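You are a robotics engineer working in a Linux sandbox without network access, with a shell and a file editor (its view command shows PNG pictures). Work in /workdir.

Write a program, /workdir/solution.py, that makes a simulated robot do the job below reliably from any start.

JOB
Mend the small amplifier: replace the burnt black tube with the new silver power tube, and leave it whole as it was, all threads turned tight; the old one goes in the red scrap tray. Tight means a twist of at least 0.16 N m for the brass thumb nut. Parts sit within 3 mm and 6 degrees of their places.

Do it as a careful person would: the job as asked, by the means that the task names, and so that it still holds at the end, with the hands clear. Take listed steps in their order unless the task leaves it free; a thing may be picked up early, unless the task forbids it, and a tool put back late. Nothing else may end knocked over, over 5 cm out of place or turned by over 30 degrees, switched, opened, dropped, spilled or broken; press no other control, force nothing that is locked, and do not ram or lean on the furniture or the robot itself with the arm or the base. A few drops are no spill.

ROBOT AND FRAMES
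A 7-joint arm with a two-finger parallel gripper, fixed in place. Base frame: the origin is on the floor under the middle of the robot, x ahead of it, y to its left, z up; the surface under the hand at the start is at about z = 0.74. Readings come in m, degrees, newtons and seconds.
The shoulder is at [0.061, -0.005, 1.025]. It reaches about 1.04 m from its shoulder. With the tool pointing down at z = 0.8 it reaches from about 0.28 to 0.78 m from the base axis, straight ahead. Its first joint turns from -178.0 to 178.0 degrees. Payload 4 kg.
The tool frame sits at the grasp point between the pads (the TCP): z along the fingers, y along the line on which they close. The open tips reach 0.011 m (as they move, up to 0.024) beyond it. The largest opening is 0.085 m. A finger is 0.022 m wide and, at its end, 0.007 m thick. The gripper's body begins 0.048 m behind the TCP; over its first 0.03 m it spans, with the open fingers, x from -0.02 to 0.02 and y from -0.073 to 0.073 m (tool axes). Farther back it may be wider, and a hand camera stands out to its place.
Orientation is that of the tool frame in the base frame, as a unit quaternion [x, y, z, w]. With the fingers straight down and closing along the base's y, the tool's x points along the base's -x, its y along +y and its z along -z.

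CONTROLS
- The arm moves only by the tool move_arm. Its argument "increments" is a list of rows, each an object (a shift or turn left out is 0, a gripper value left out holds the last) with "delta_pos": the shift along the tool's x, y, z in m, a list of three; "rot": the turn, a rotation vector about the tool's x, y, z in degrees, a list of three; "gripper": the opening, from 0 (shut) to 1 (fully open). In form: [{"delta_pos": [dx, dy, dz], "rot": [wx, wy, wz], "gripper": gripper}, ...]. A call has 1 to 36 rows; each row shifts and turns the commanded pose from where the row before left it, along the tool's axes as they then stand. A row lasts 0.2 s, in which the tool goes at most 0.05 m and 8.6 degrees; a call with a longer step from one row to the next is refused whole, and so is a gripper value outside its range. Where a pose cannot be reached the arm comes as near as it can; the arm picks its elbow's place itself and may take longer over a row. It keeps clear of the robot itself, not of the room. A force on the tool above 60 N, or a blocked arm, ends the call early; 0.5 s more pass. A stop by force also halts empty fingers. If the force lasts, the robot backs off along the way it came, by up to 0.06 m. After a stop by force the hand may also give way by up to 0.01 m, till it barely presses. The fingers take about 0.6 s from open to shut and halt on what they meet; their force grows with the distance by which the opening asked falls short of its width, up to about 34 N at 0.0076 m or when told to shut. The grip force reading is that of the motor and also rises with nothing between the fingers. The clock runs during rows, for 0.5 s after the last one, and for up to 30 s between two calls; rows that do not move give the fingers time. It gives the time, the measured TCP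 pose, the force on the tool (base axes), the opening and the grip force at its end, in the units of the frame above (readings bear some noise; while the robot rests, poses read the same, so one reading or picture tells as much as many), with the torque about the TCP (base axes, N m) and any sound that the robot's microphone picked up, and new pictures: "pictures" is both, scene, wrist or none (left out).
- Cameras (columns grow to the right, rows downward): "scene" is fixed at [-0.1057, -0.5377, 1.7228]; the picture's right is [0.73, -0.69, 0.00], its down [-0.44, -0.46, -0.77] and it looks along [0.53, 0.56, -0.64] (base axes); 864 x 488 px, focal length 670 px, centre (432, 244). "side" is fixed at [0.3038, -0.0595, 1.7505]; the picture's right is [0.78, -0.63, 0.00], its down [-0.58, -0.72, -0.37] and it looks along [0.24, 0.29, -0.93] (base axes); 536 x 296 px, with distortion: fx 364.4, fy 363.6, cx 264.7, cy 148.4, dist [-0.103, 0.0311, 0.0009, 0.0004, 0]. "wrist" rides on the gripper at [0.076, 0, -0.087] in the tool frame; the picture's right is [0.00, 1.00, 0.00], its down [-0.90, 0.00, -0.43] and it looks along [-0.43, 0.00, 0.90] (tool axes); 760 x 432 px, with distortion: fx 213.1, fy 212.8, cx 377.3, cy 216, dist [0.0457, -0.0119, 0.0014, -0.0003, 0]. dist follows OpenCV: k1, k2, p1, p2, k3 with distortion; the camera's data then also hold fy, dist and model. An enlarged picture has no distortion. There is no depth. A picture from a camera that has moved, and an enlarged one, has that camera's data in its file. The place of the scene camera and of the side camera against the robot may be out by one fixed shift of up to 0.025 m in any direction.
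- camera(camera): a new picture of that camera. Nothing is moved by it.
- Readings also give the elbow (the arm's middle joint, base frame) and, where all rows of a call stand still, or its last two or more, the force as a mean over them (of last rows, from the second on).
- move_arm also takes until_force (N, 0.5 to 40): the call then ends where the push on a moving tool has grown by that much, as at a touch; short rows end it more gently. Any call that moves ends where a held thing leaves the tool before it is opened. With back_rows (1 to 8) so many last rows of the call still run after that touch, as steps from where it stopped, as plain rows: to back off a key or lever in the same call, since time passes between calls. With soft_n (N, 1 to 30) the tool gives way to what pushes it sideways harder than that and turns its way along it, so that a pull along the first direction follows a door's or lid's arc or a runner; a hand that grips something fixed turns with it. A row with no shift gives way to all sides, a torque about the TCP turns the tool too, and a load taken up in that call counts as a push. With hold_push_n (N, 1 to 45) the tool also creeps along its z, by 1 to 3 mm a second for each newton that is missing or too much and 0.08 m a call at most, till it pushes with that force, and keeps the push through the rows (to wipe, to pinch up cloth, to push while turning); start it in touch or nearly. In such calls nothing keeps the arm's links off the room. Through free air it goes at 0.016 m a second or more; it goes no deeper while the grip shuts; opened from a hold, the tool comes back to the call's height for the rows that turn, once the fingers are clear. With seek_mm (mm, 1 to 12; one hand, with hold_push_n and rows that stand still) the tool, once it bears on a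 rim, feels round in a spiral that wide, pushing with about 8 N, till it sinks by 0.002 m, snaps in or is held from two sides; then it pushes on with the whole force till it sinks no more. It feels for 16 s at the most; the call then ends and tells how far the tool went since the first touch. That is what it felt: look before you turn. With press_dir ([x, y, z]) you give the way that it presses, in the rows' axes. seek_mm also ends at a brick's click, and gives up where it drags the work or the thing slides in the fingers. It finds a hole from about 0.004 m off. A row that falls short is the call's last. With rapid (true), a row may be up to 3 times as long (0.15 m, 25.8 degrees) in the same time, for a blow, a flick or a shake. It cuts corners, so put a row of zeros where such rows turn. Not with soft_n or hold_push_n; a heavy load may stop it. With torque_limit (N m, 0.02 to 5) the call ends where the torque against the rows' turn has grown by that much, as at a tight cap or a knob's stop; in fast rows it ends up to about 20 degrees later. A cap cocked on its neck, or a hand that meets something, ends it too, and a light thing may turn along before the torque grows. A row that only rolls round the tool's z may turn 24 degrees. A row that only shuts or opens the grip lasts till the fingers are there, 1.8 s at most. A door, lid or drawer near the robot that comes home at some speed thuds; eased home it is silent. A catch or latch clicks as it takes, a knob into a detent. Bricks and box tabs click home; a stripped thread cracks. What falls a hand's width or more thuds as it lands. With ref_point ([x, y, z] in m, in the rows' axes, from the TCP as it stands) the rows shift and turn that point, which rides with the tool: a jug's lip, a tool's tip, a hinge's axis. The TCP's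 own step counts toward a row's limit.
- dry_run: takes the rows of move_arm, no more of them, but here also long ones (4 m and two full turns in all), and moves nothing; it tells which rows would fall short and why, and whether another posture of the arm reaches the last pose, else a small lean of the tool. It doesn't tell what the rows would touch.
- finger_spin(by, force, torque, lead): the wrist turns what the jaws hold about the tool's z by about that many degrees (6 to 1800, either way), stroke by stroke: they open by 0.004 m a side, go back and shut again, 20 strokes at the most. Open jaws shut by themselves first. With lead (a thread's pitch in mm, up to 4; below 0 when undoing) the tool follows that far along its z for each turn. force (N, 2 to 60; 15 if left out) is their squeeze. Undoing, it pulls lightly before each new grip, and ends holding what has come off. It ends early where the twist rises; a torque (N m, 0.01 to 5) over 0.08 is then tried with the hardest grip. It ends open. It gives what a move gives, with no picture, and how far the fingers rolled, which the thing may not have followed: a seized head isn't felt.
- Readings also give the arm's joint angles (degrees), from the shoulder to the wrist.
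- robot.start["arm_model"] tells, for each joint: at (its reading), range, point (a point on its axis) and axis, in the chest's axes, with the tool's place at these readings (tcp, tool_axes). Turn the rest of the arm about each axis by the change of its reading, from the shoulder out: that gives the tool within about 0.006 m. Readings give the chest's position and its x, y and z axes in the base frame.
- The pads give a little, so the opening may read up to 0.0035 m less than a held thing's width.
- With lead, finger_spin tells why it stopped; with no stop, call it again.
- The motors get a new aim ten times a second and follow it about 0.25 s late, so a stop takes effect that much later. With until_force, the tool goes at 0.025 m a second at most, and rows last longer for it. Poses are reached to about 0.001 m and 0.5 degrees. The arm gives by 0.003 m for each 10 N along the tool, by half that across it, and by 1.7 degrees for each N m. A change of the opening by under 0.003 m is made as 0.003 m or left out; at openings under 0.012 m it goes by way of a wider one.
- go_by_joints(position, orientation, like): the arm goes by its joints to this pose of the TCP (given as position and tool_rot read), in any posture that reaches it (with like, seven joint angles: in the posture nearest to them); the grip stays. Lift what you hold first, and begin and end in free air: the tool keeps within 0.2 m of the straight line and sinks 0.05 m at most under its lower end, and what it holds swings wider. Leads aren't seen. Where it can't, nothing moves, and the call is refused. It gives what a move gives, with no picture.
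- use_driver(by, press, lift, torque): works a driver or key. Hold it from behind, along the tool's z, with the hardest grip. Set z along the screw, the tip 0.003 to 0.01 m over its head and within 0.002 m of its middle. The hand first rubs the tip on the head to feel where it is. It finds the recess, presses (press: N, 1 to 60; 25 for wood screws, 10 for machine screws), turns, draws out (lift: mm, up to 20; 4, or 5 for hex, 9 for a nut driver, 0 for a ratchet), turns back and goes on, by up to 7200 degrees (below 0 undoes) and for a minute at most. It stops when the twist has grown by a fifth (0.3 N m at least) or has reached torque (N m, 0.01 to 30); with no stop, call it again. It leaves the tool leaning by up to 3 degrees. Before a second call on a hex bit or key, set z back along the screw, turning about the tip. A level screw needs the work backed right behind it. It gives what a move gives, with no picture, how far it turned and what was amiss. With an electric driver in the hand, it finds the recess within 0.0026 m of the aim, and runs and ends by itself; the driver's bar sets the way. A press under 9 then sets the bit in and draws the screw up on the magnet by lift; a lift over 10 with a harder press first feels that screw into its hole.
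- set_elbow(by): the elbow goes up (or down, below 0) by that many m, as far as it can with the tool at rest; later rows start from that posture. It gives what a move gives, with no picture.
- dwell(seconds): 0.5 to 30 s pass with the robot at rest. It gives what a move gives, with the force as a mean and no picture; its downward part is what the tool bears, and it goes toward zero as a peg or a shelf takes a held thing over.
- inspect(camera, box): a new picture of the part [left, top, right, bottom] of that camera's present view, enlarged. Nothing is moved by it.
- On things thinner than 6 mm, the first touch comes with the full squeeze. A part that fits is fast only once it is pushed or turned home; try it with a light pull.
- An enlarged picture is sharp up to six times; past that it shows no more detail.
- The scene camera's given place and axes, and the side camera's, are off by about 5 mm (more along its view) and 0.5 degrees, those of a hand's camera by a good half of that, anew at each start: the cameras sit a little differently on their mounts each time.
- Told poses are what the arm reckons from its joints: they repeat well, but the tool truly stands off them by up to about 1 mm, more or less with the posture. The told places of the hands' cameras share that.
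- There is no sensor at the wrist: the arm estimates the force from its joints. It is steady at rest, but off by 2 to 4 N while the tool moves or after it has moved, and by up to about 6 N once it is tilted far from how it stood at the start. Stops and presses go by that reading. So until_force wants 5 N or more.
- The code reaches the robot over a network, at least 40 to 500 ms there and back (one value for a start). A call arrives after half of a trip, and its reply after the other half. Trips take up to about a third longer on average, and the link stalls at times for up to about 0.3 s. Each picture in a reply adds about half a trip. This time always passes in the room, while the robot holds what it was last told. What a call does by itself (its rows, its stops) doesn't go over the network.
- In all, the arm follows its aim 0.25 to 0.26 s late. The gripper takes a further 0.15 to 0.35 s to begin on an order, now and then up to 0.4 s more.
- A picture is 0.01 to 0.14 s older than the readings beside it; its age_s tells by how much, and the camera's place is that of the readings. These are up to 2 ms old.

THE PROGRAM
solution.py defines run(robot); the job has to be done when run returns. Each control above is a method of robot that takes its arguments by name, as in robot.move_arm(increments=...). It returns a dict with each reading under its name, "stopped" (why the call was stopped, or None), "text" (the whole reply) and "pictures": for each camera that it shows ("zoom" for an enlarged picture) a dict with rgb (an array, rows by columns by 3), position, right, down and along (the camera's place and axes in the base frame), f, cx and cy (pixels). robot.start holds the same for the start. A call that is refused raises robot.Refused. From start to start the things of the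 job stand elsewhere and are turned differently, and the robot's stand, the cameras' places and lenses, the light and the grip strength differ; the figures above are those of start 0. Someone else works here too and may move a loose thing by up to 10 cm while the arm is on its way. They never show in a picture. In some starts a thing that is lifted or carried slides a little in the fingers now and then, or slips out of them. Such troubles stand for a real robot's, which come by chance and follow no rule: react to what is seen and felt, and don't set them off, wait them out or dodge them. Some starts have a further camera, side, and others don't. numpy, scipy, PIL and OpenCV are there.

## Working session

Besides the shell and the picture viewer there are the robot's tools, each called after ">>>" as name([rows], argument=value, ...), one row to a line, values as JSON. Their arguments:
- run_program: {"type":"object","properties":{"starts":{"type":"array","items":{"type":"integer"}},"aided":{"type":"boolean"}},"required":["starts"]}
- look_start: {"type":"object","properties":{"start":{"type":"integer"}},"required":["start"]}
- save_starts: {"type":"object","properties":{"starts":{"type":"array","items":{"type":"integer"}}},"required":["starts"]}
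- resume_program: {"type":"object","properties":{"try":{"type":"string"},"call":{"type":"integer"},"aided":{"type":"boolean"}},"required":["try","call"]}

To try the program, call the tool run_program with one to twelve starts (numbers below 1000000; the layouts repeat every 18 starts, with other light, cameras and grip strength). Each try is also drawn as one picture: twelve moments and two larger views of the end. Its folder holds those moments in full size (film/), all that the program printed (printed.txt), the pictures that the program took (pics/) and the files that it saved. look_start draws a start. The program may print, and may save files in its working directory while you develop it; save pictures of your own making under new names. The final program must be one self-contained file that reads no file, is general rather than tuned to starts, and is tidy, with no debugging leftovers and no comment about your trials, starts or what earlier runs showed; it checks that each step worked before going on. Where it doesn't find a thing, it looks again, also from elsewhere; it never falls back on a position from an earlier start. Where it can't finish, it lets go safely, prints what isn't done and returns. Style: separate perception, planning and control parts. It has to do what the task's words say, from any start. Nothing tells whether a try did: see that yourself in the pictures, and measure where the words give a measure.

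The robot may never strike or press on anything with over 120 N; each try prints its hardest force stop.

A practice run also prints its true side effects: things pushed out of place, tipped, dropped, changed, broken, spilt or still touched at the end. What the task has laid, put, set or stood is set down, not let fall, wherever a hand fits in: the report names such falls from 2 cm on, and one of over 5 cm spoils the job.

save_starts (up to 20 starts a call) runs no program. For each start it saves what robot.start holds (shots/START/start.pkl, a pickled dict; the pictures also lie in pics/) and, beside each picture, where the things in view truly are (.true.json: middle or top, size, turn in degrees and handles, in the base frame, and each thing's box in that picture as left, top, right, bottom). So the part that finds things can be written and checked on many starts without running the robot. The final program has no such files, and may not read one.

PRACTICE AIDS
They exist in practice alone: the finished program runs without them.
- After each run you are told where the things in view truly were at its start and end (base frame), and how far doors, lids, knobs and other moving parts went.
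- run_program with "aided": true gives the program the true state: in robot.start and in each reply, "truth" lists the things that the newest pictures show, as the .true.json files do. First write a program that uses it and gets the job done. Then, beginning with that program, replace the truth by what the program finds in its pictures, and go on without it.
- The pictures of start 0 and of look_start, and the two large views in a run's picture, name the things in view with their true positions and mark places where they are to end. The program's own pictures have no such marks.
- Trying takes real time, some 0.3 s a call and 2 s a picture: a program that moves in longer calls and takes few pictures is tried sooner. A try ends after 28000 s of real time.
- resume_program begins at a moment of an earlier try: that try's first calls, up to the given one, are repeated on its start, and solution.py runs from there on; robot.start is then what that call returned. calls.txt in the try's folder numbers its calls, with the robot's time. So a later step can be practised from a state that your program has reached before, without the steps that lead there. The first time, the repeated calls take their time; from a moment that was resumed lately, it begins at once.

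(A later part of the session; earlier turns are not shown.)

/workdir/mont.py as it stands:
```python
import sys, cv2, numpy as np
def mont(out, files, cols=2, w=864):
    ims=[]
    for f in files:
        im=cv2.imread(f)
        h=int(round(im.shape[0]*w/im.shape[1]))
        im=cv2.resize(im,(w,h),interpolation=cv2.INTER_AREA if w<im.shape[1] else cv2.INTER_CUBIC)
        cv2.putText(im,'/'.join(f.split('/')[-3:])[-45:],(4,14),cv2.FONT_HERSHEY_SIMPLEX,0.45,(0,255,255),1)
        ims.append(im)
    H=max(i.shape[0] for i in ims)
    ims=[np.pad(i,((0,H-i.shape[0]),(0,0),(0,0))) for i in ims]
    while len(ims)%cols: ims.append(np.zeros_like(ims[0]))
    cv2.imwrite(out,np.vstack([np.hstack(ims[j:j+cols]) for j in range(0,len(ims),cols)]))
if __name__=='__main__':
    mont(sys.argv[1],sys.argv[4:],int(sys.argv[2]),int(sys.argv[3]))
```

View /workdir/tmp/a.png

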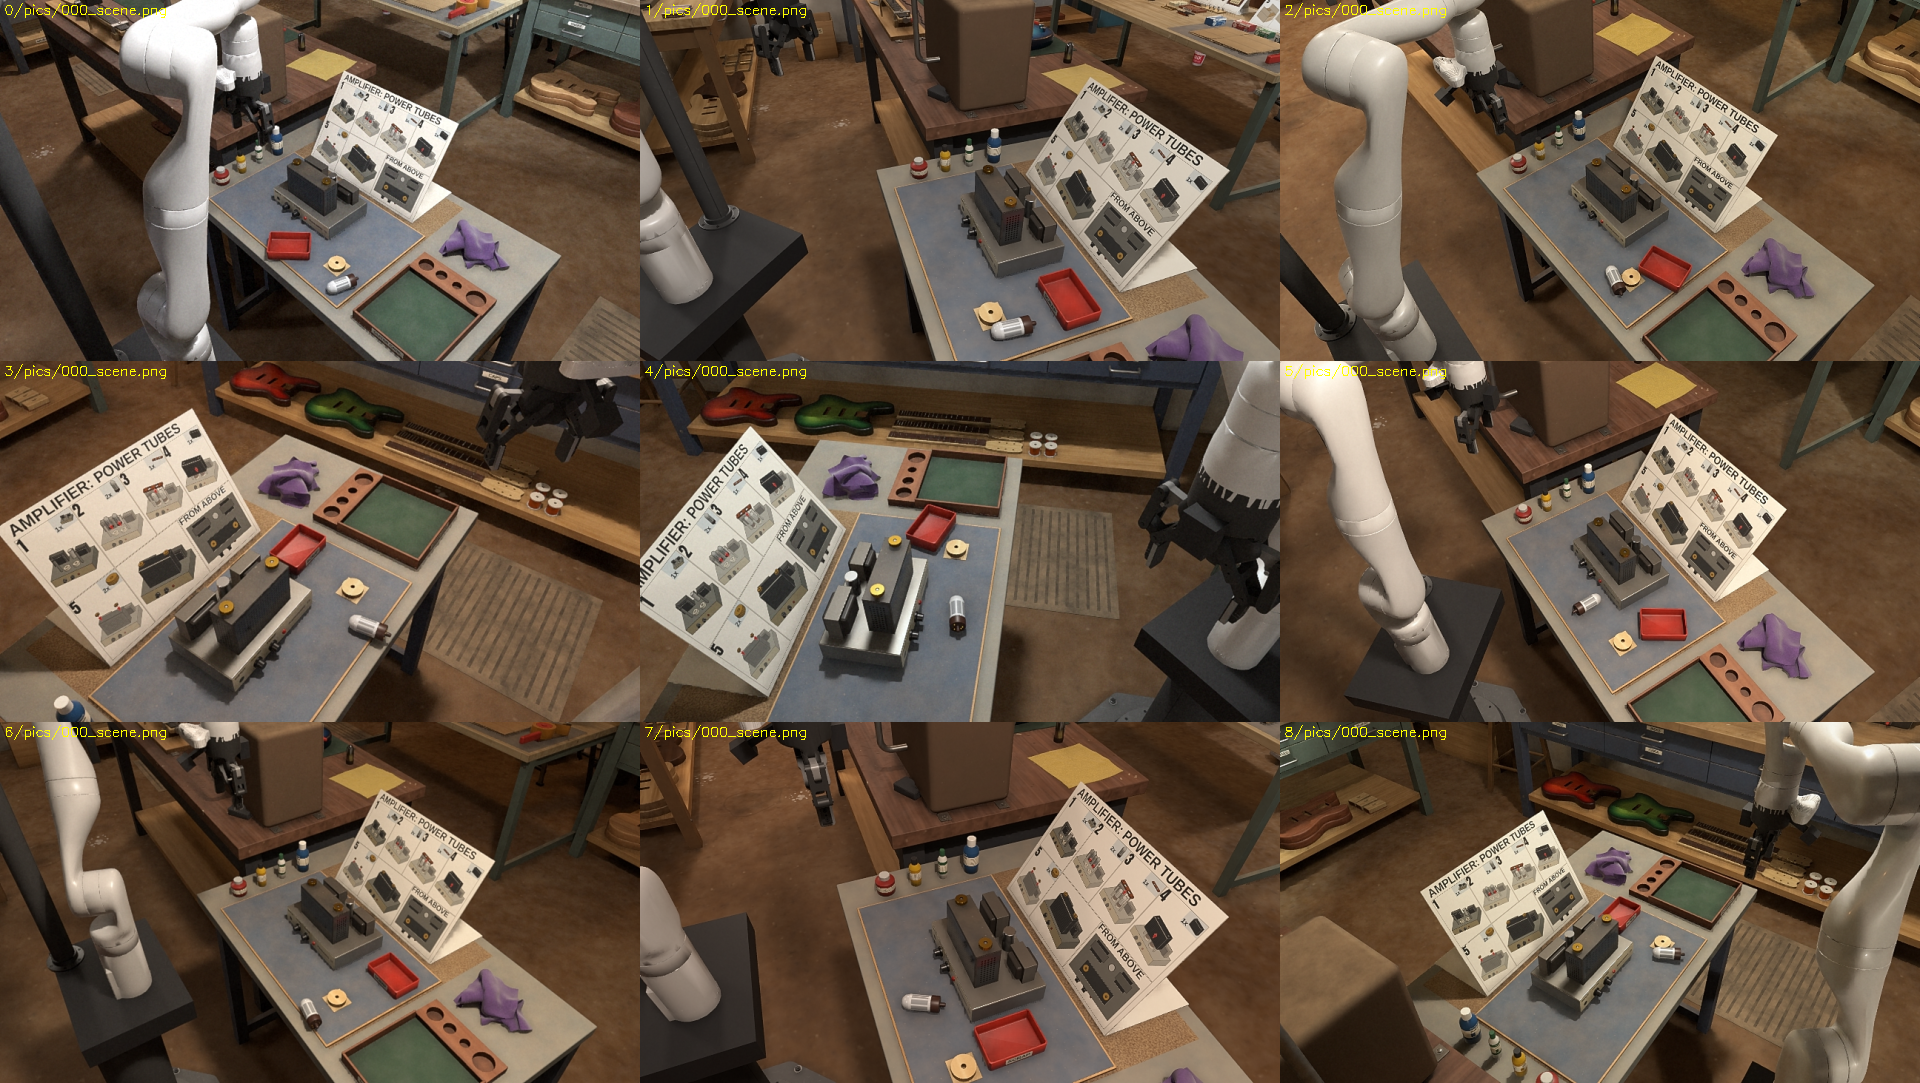

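View /workdir/tmp/b.png

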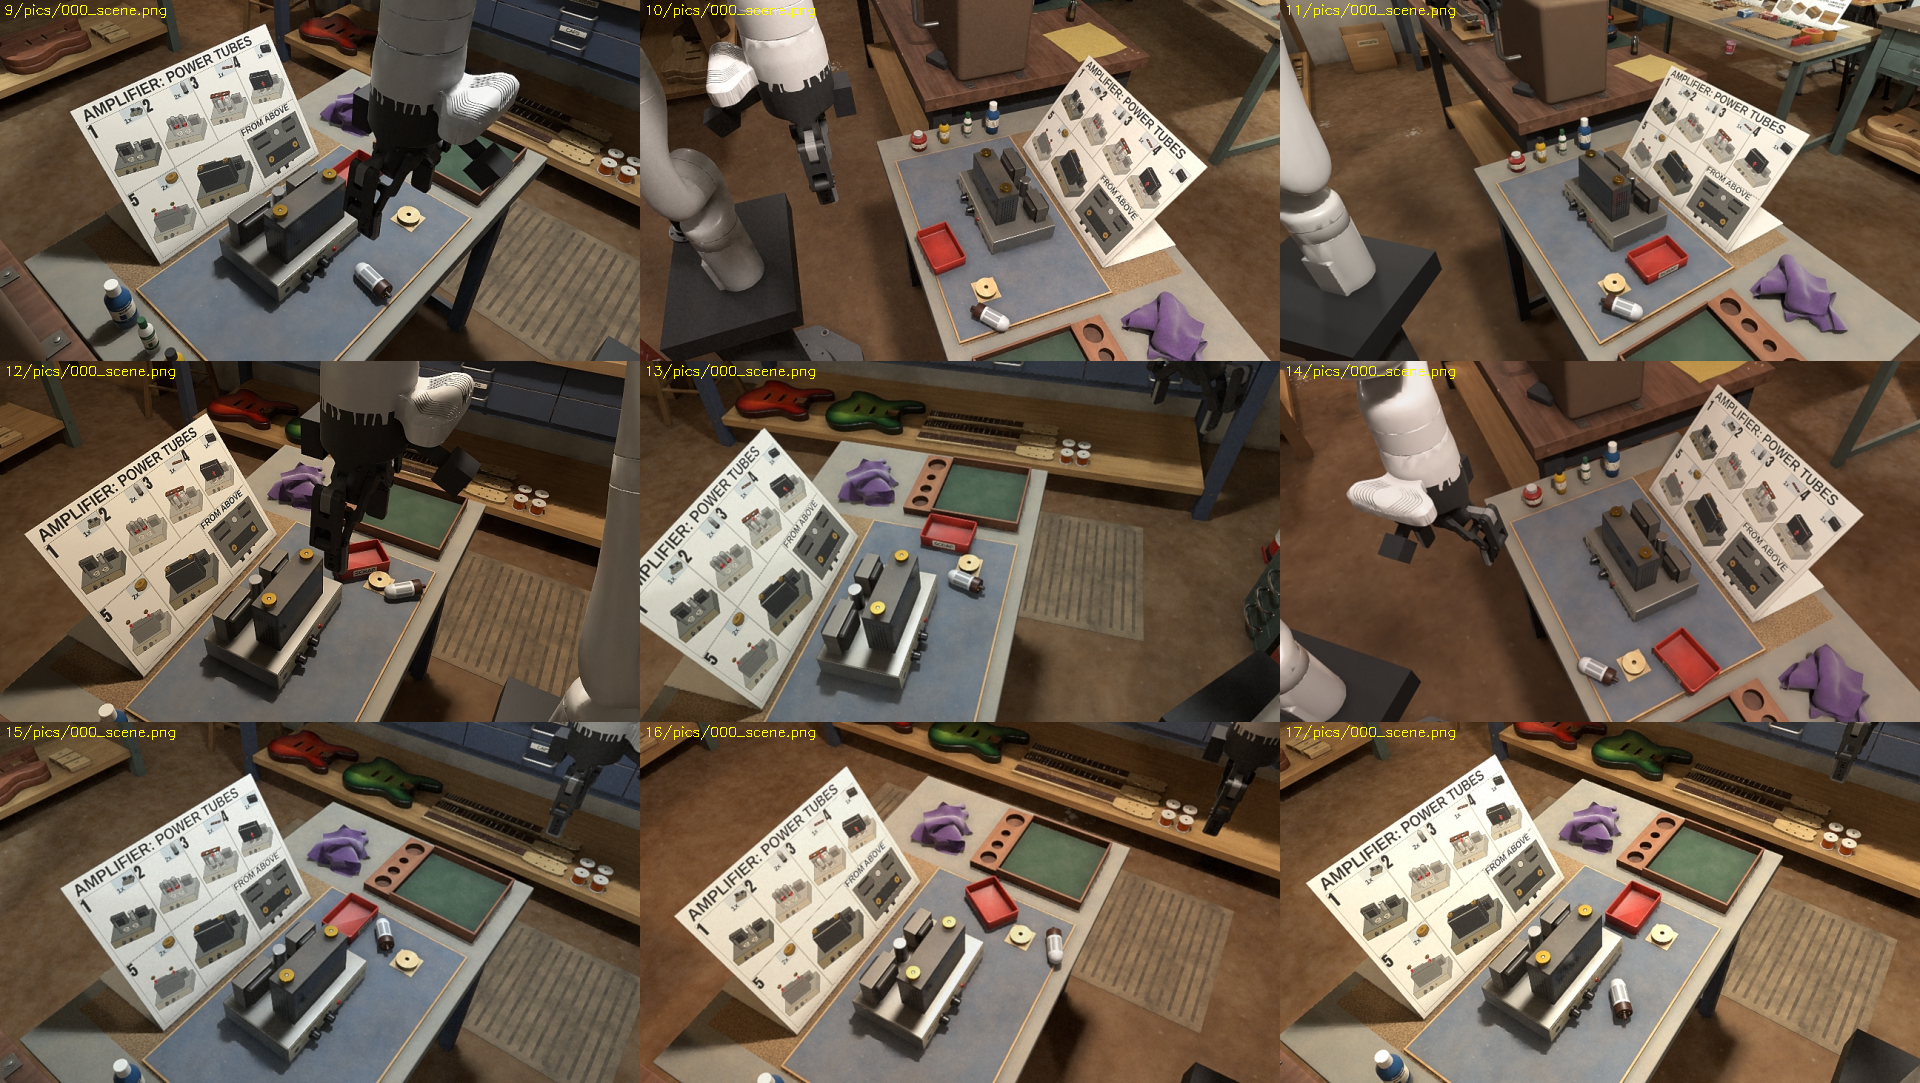

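View /workdir/tmp/c.png

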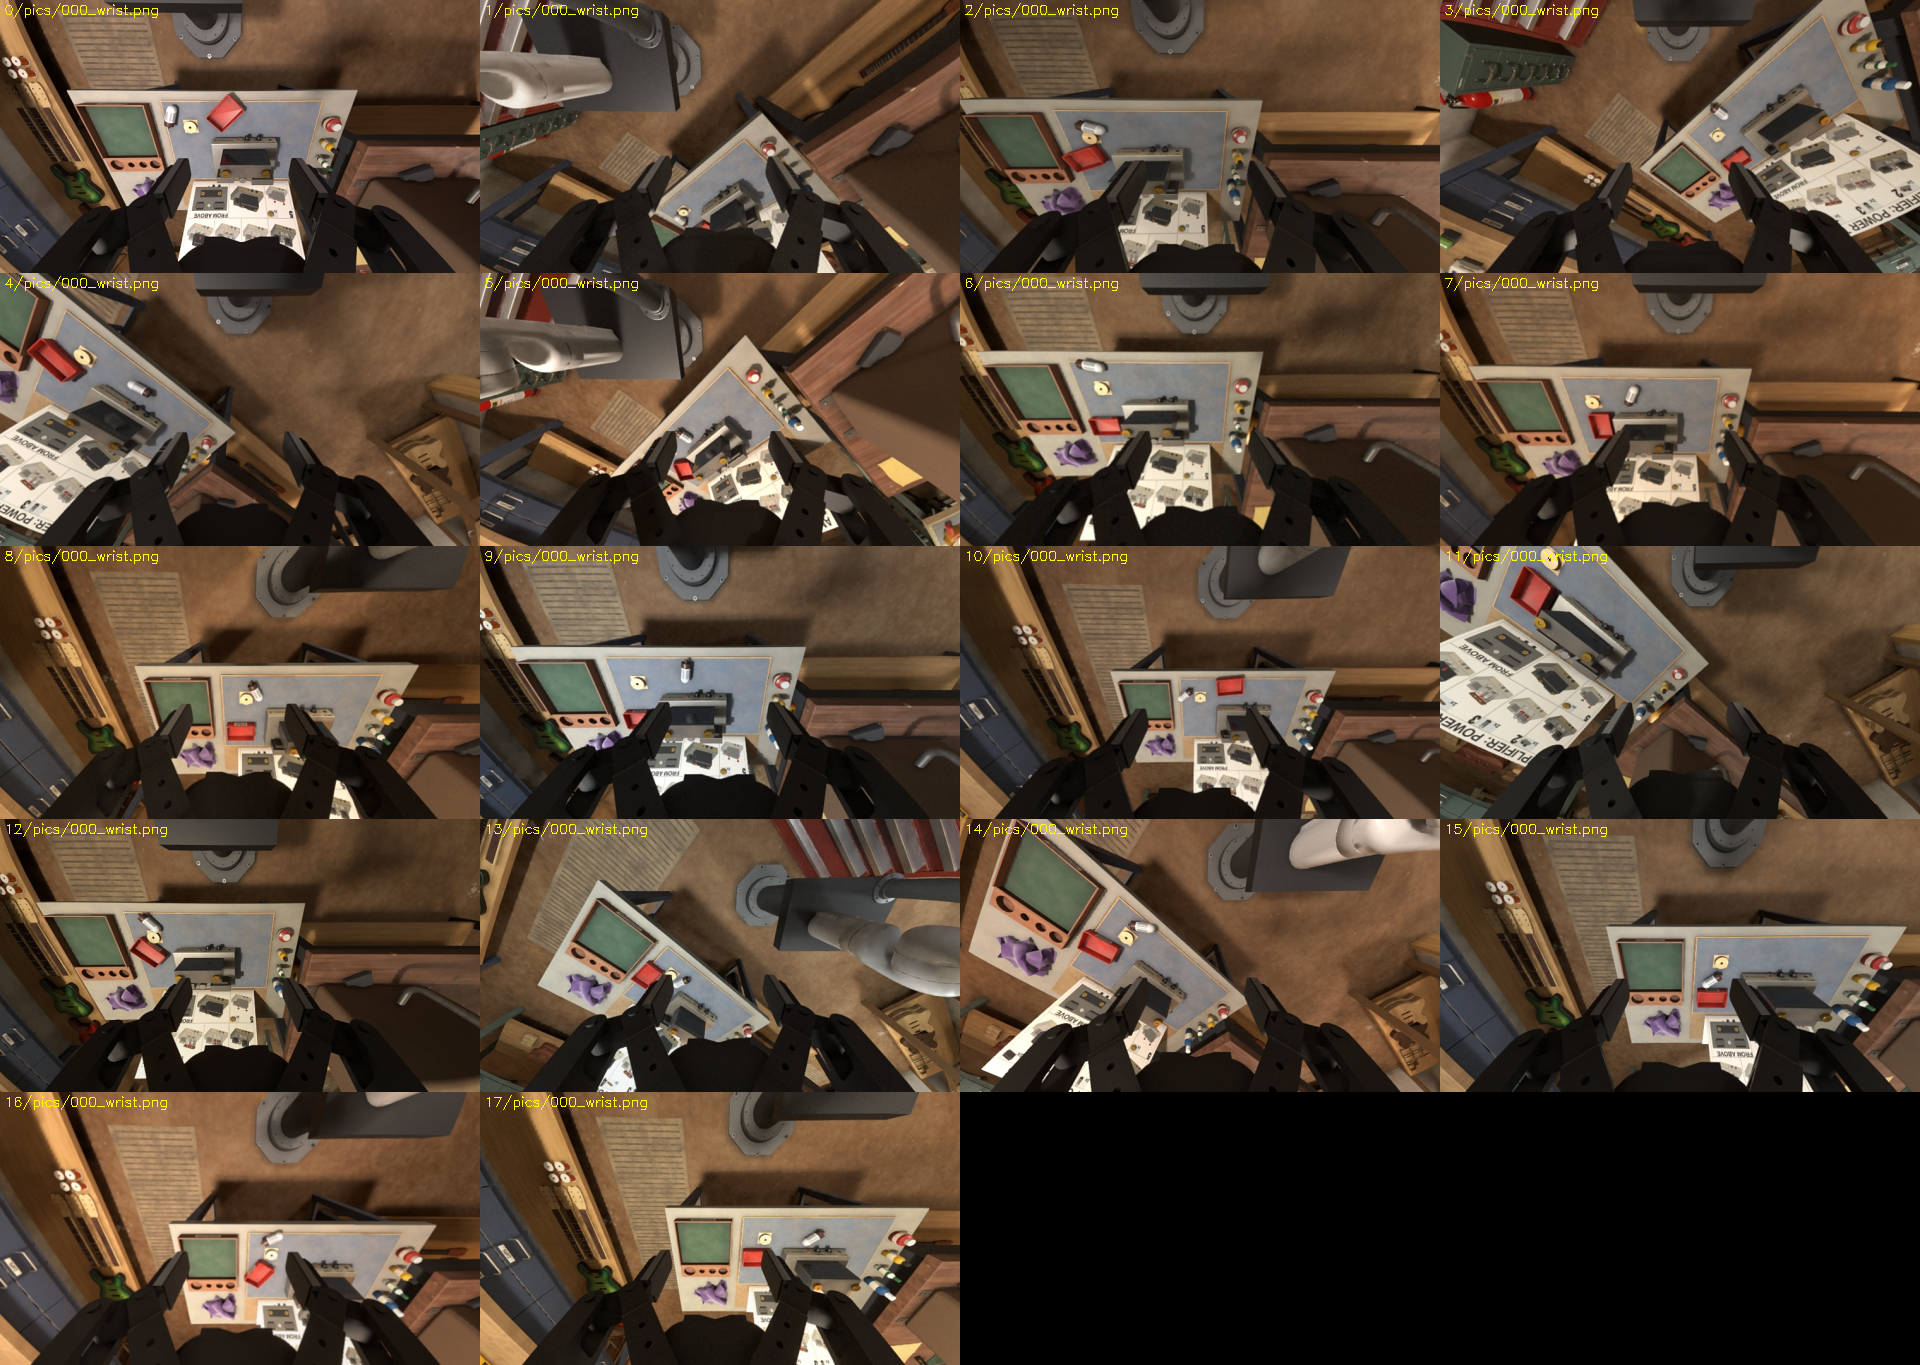

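```bash
cd /workdir; ls runs/003_start0/pics runs/004_start0/pics runs/005_start0/pics runs/006_start0/pics | grep png | tr '\n' ' '; python3 mont.py tmp/a.png 4 480 runs/004_start0/pics/*.png;  python3 mont.py tmp/b.png 4 480 runs/005_start0/pics/*.png; python3 mont.py tmp/c.png 4 480 runs/003_start0/pics/*.png
```

```text
000_scene.png 000_side.png 000_wrist.png 003_wrist.png 004_zoom.png 007_wrist.png 008_zoom.png 012_wrist.png 013_zoom.png 015_wrist.png 016_zoom.png 018_wrist.png 021_wrist.png 022_zoom.png 025_wrist.png 026_zoom.png 029_wrist.png 030_zoom.png 032_wrist.png 033_zoom.png 034_zoom.png 000_scene.png 000_side.png 000_wrist.png 003_wrist.png 034_zoom.png 067_zoom.png 077_wrist.png 078_zoom.png 082_wrist.png 085_wrist.png 092_wrist.png 094_wrist.png 095_zoom.png 096_zoom.png 097_zoom.png 106_wrist.png 114_wrist.png 115_zoom.png 122_wrist.png 123_scene.png 124_zoom.png 126_wrist.png 127_scene.png 128_zoom.png 139_wrist.png 140_zoom.png 141_scene.png 142_zoom.png 144_wrist.png 147_wrist.png 148_scene.png 149_zoom.png 152_wrist.png 154_wrist.png 155_zoom.png 158_wrist.png 159_zoom.png 098_zoom.png 122_wrist.png 123_zoom.png 128_zoom.png 135_zoom.png 137_zoom.png 140_zoom.png 142_zoom.png 144_zoom.png 146_scene.png 147_zoom.png 149_scene.png 150_zoom.png 152_scene.png 153_zoom.png 158_zoom.png 165_zoom.png 169_zoom.png 179_wrist.png 181_wrist.png 184_wrist.png 187_zoom.png 193_zoom.png 195_zoom.png 206_zoom.png 208_zoom.png 214_zoom.png 220_zoom.png 222_zoom.png 233_zoom.png 236_zoom.png 
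```

View /workdir/tmp/a.png

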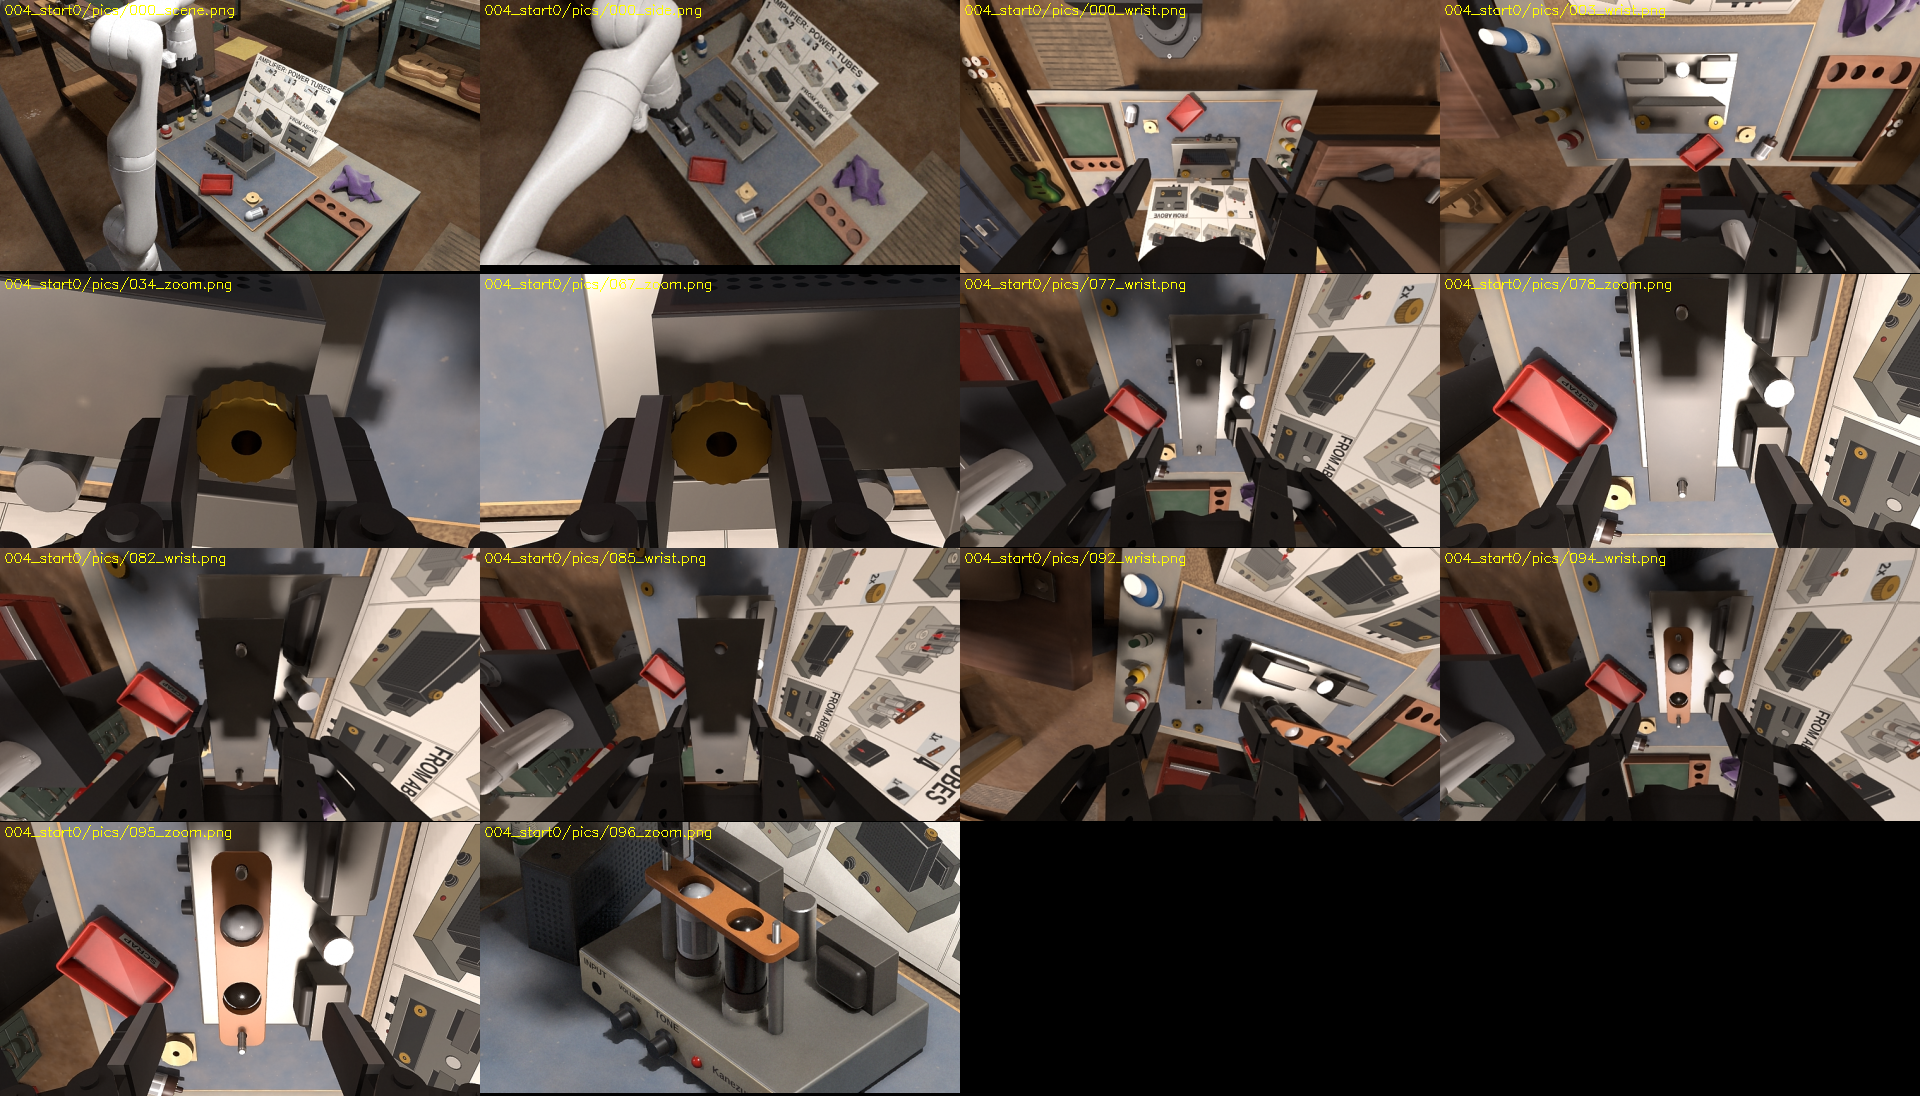

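View /workdir/tmp/b.png

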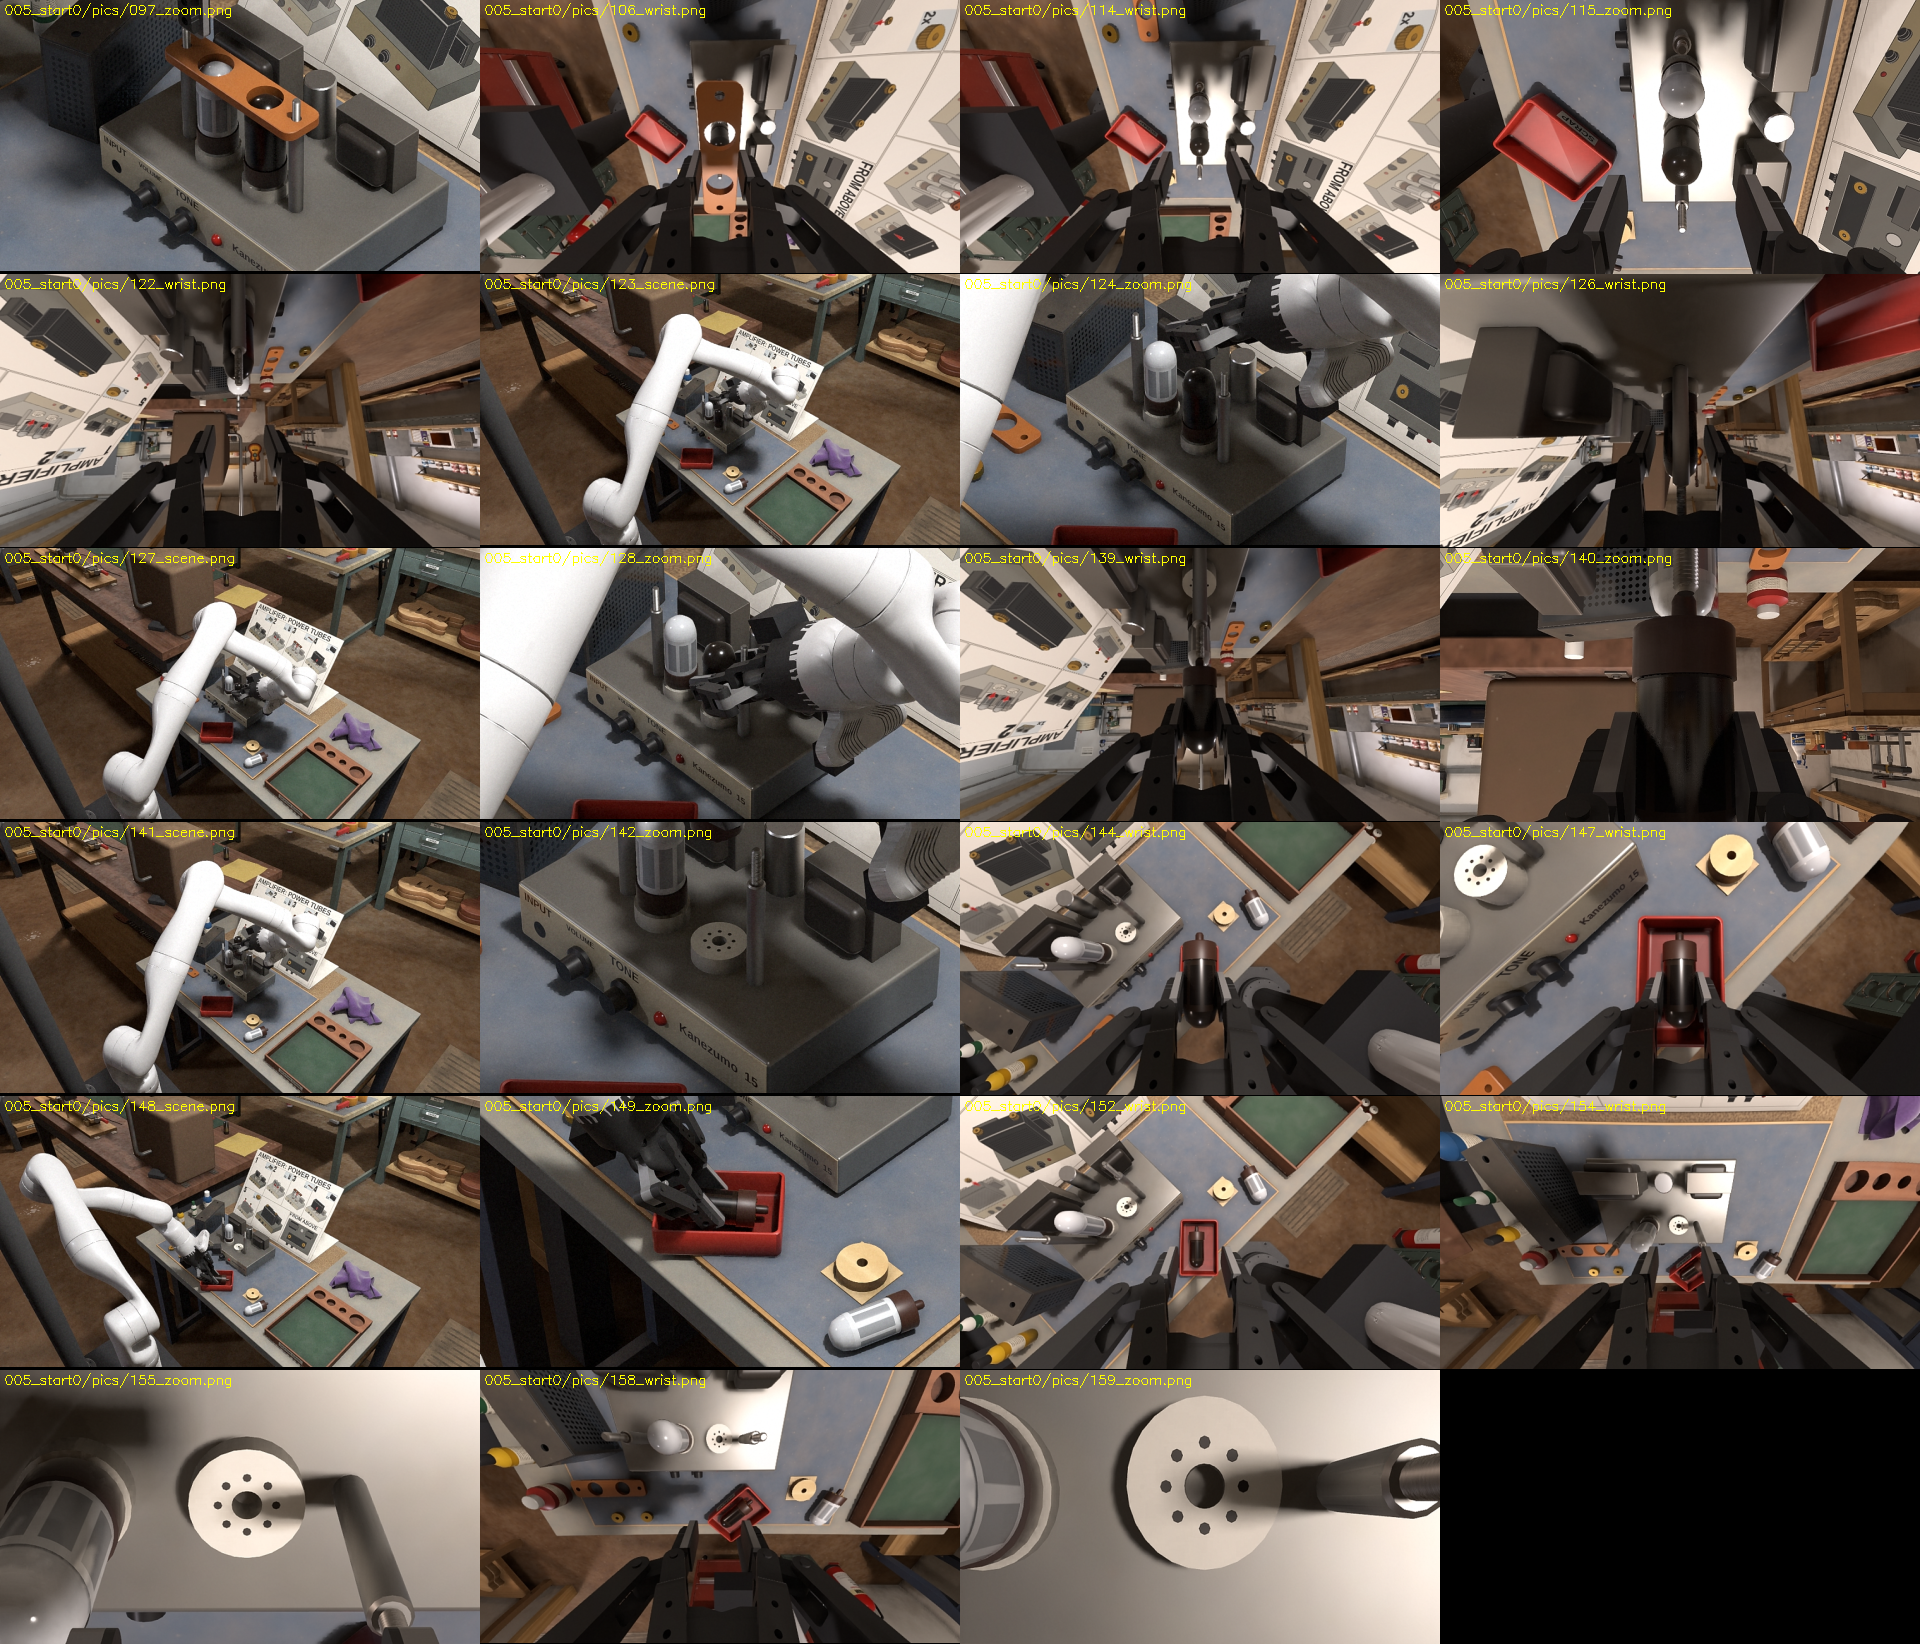

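```bash
cd /workdir; python3 mont.py tmp/a.png 4 480 runs/006_start0/pics/{122_wrist,123_zoom,128_zoom,135_zoom,137_zoom,140_zoom,142_zoom,144_zoom,158_zoom,165_zoom,169_zoom,179_wrist,184_wrist,187_zoom,193_zoom,214_zoom}.png; python3 mont.py tmp/c.png 4 480 runs/003_start0/pics/{003_wrist,004_zoom,007_wrist,008_zoom,012_wrist,013_zoom,015_wrist,016_zoom,021_wrist,022_zoom,025_wrist,026_zoom,029_wrist,030_zoom,033_zoom,034_zoom}.png; cat runs/003_start0/pics/004_zoom.json; cat runs/003_start0/pics/003_wrist.json
```

```text
{"position": [0.3798, -0.0231, 0.9371], "right": [-0.0014, 1.0, 0.0002], "down": [0.9023, 0.0011, 0.4311], "along": [0.4311, 0.0008, -0.9023], "f": 644.8, "cx": 379.1, "cy": 241.2, "age_s": 0.04}{"position": [0.3798, -0.023, 0.9369], "right": [-0.0012, 1.0, 0.0007], "down": [0.9027, 0.0008, 0.4302], "along": [0.4302, 0.0011, -0.9027], "f": 213.1, "cx": 377.3, "cy": 216.0, "fy": 212.8, "dist": [0.0457, -0.0119, 0.0014, -0.0003, 0], "model": "radial", "age_s": 0.029}
```

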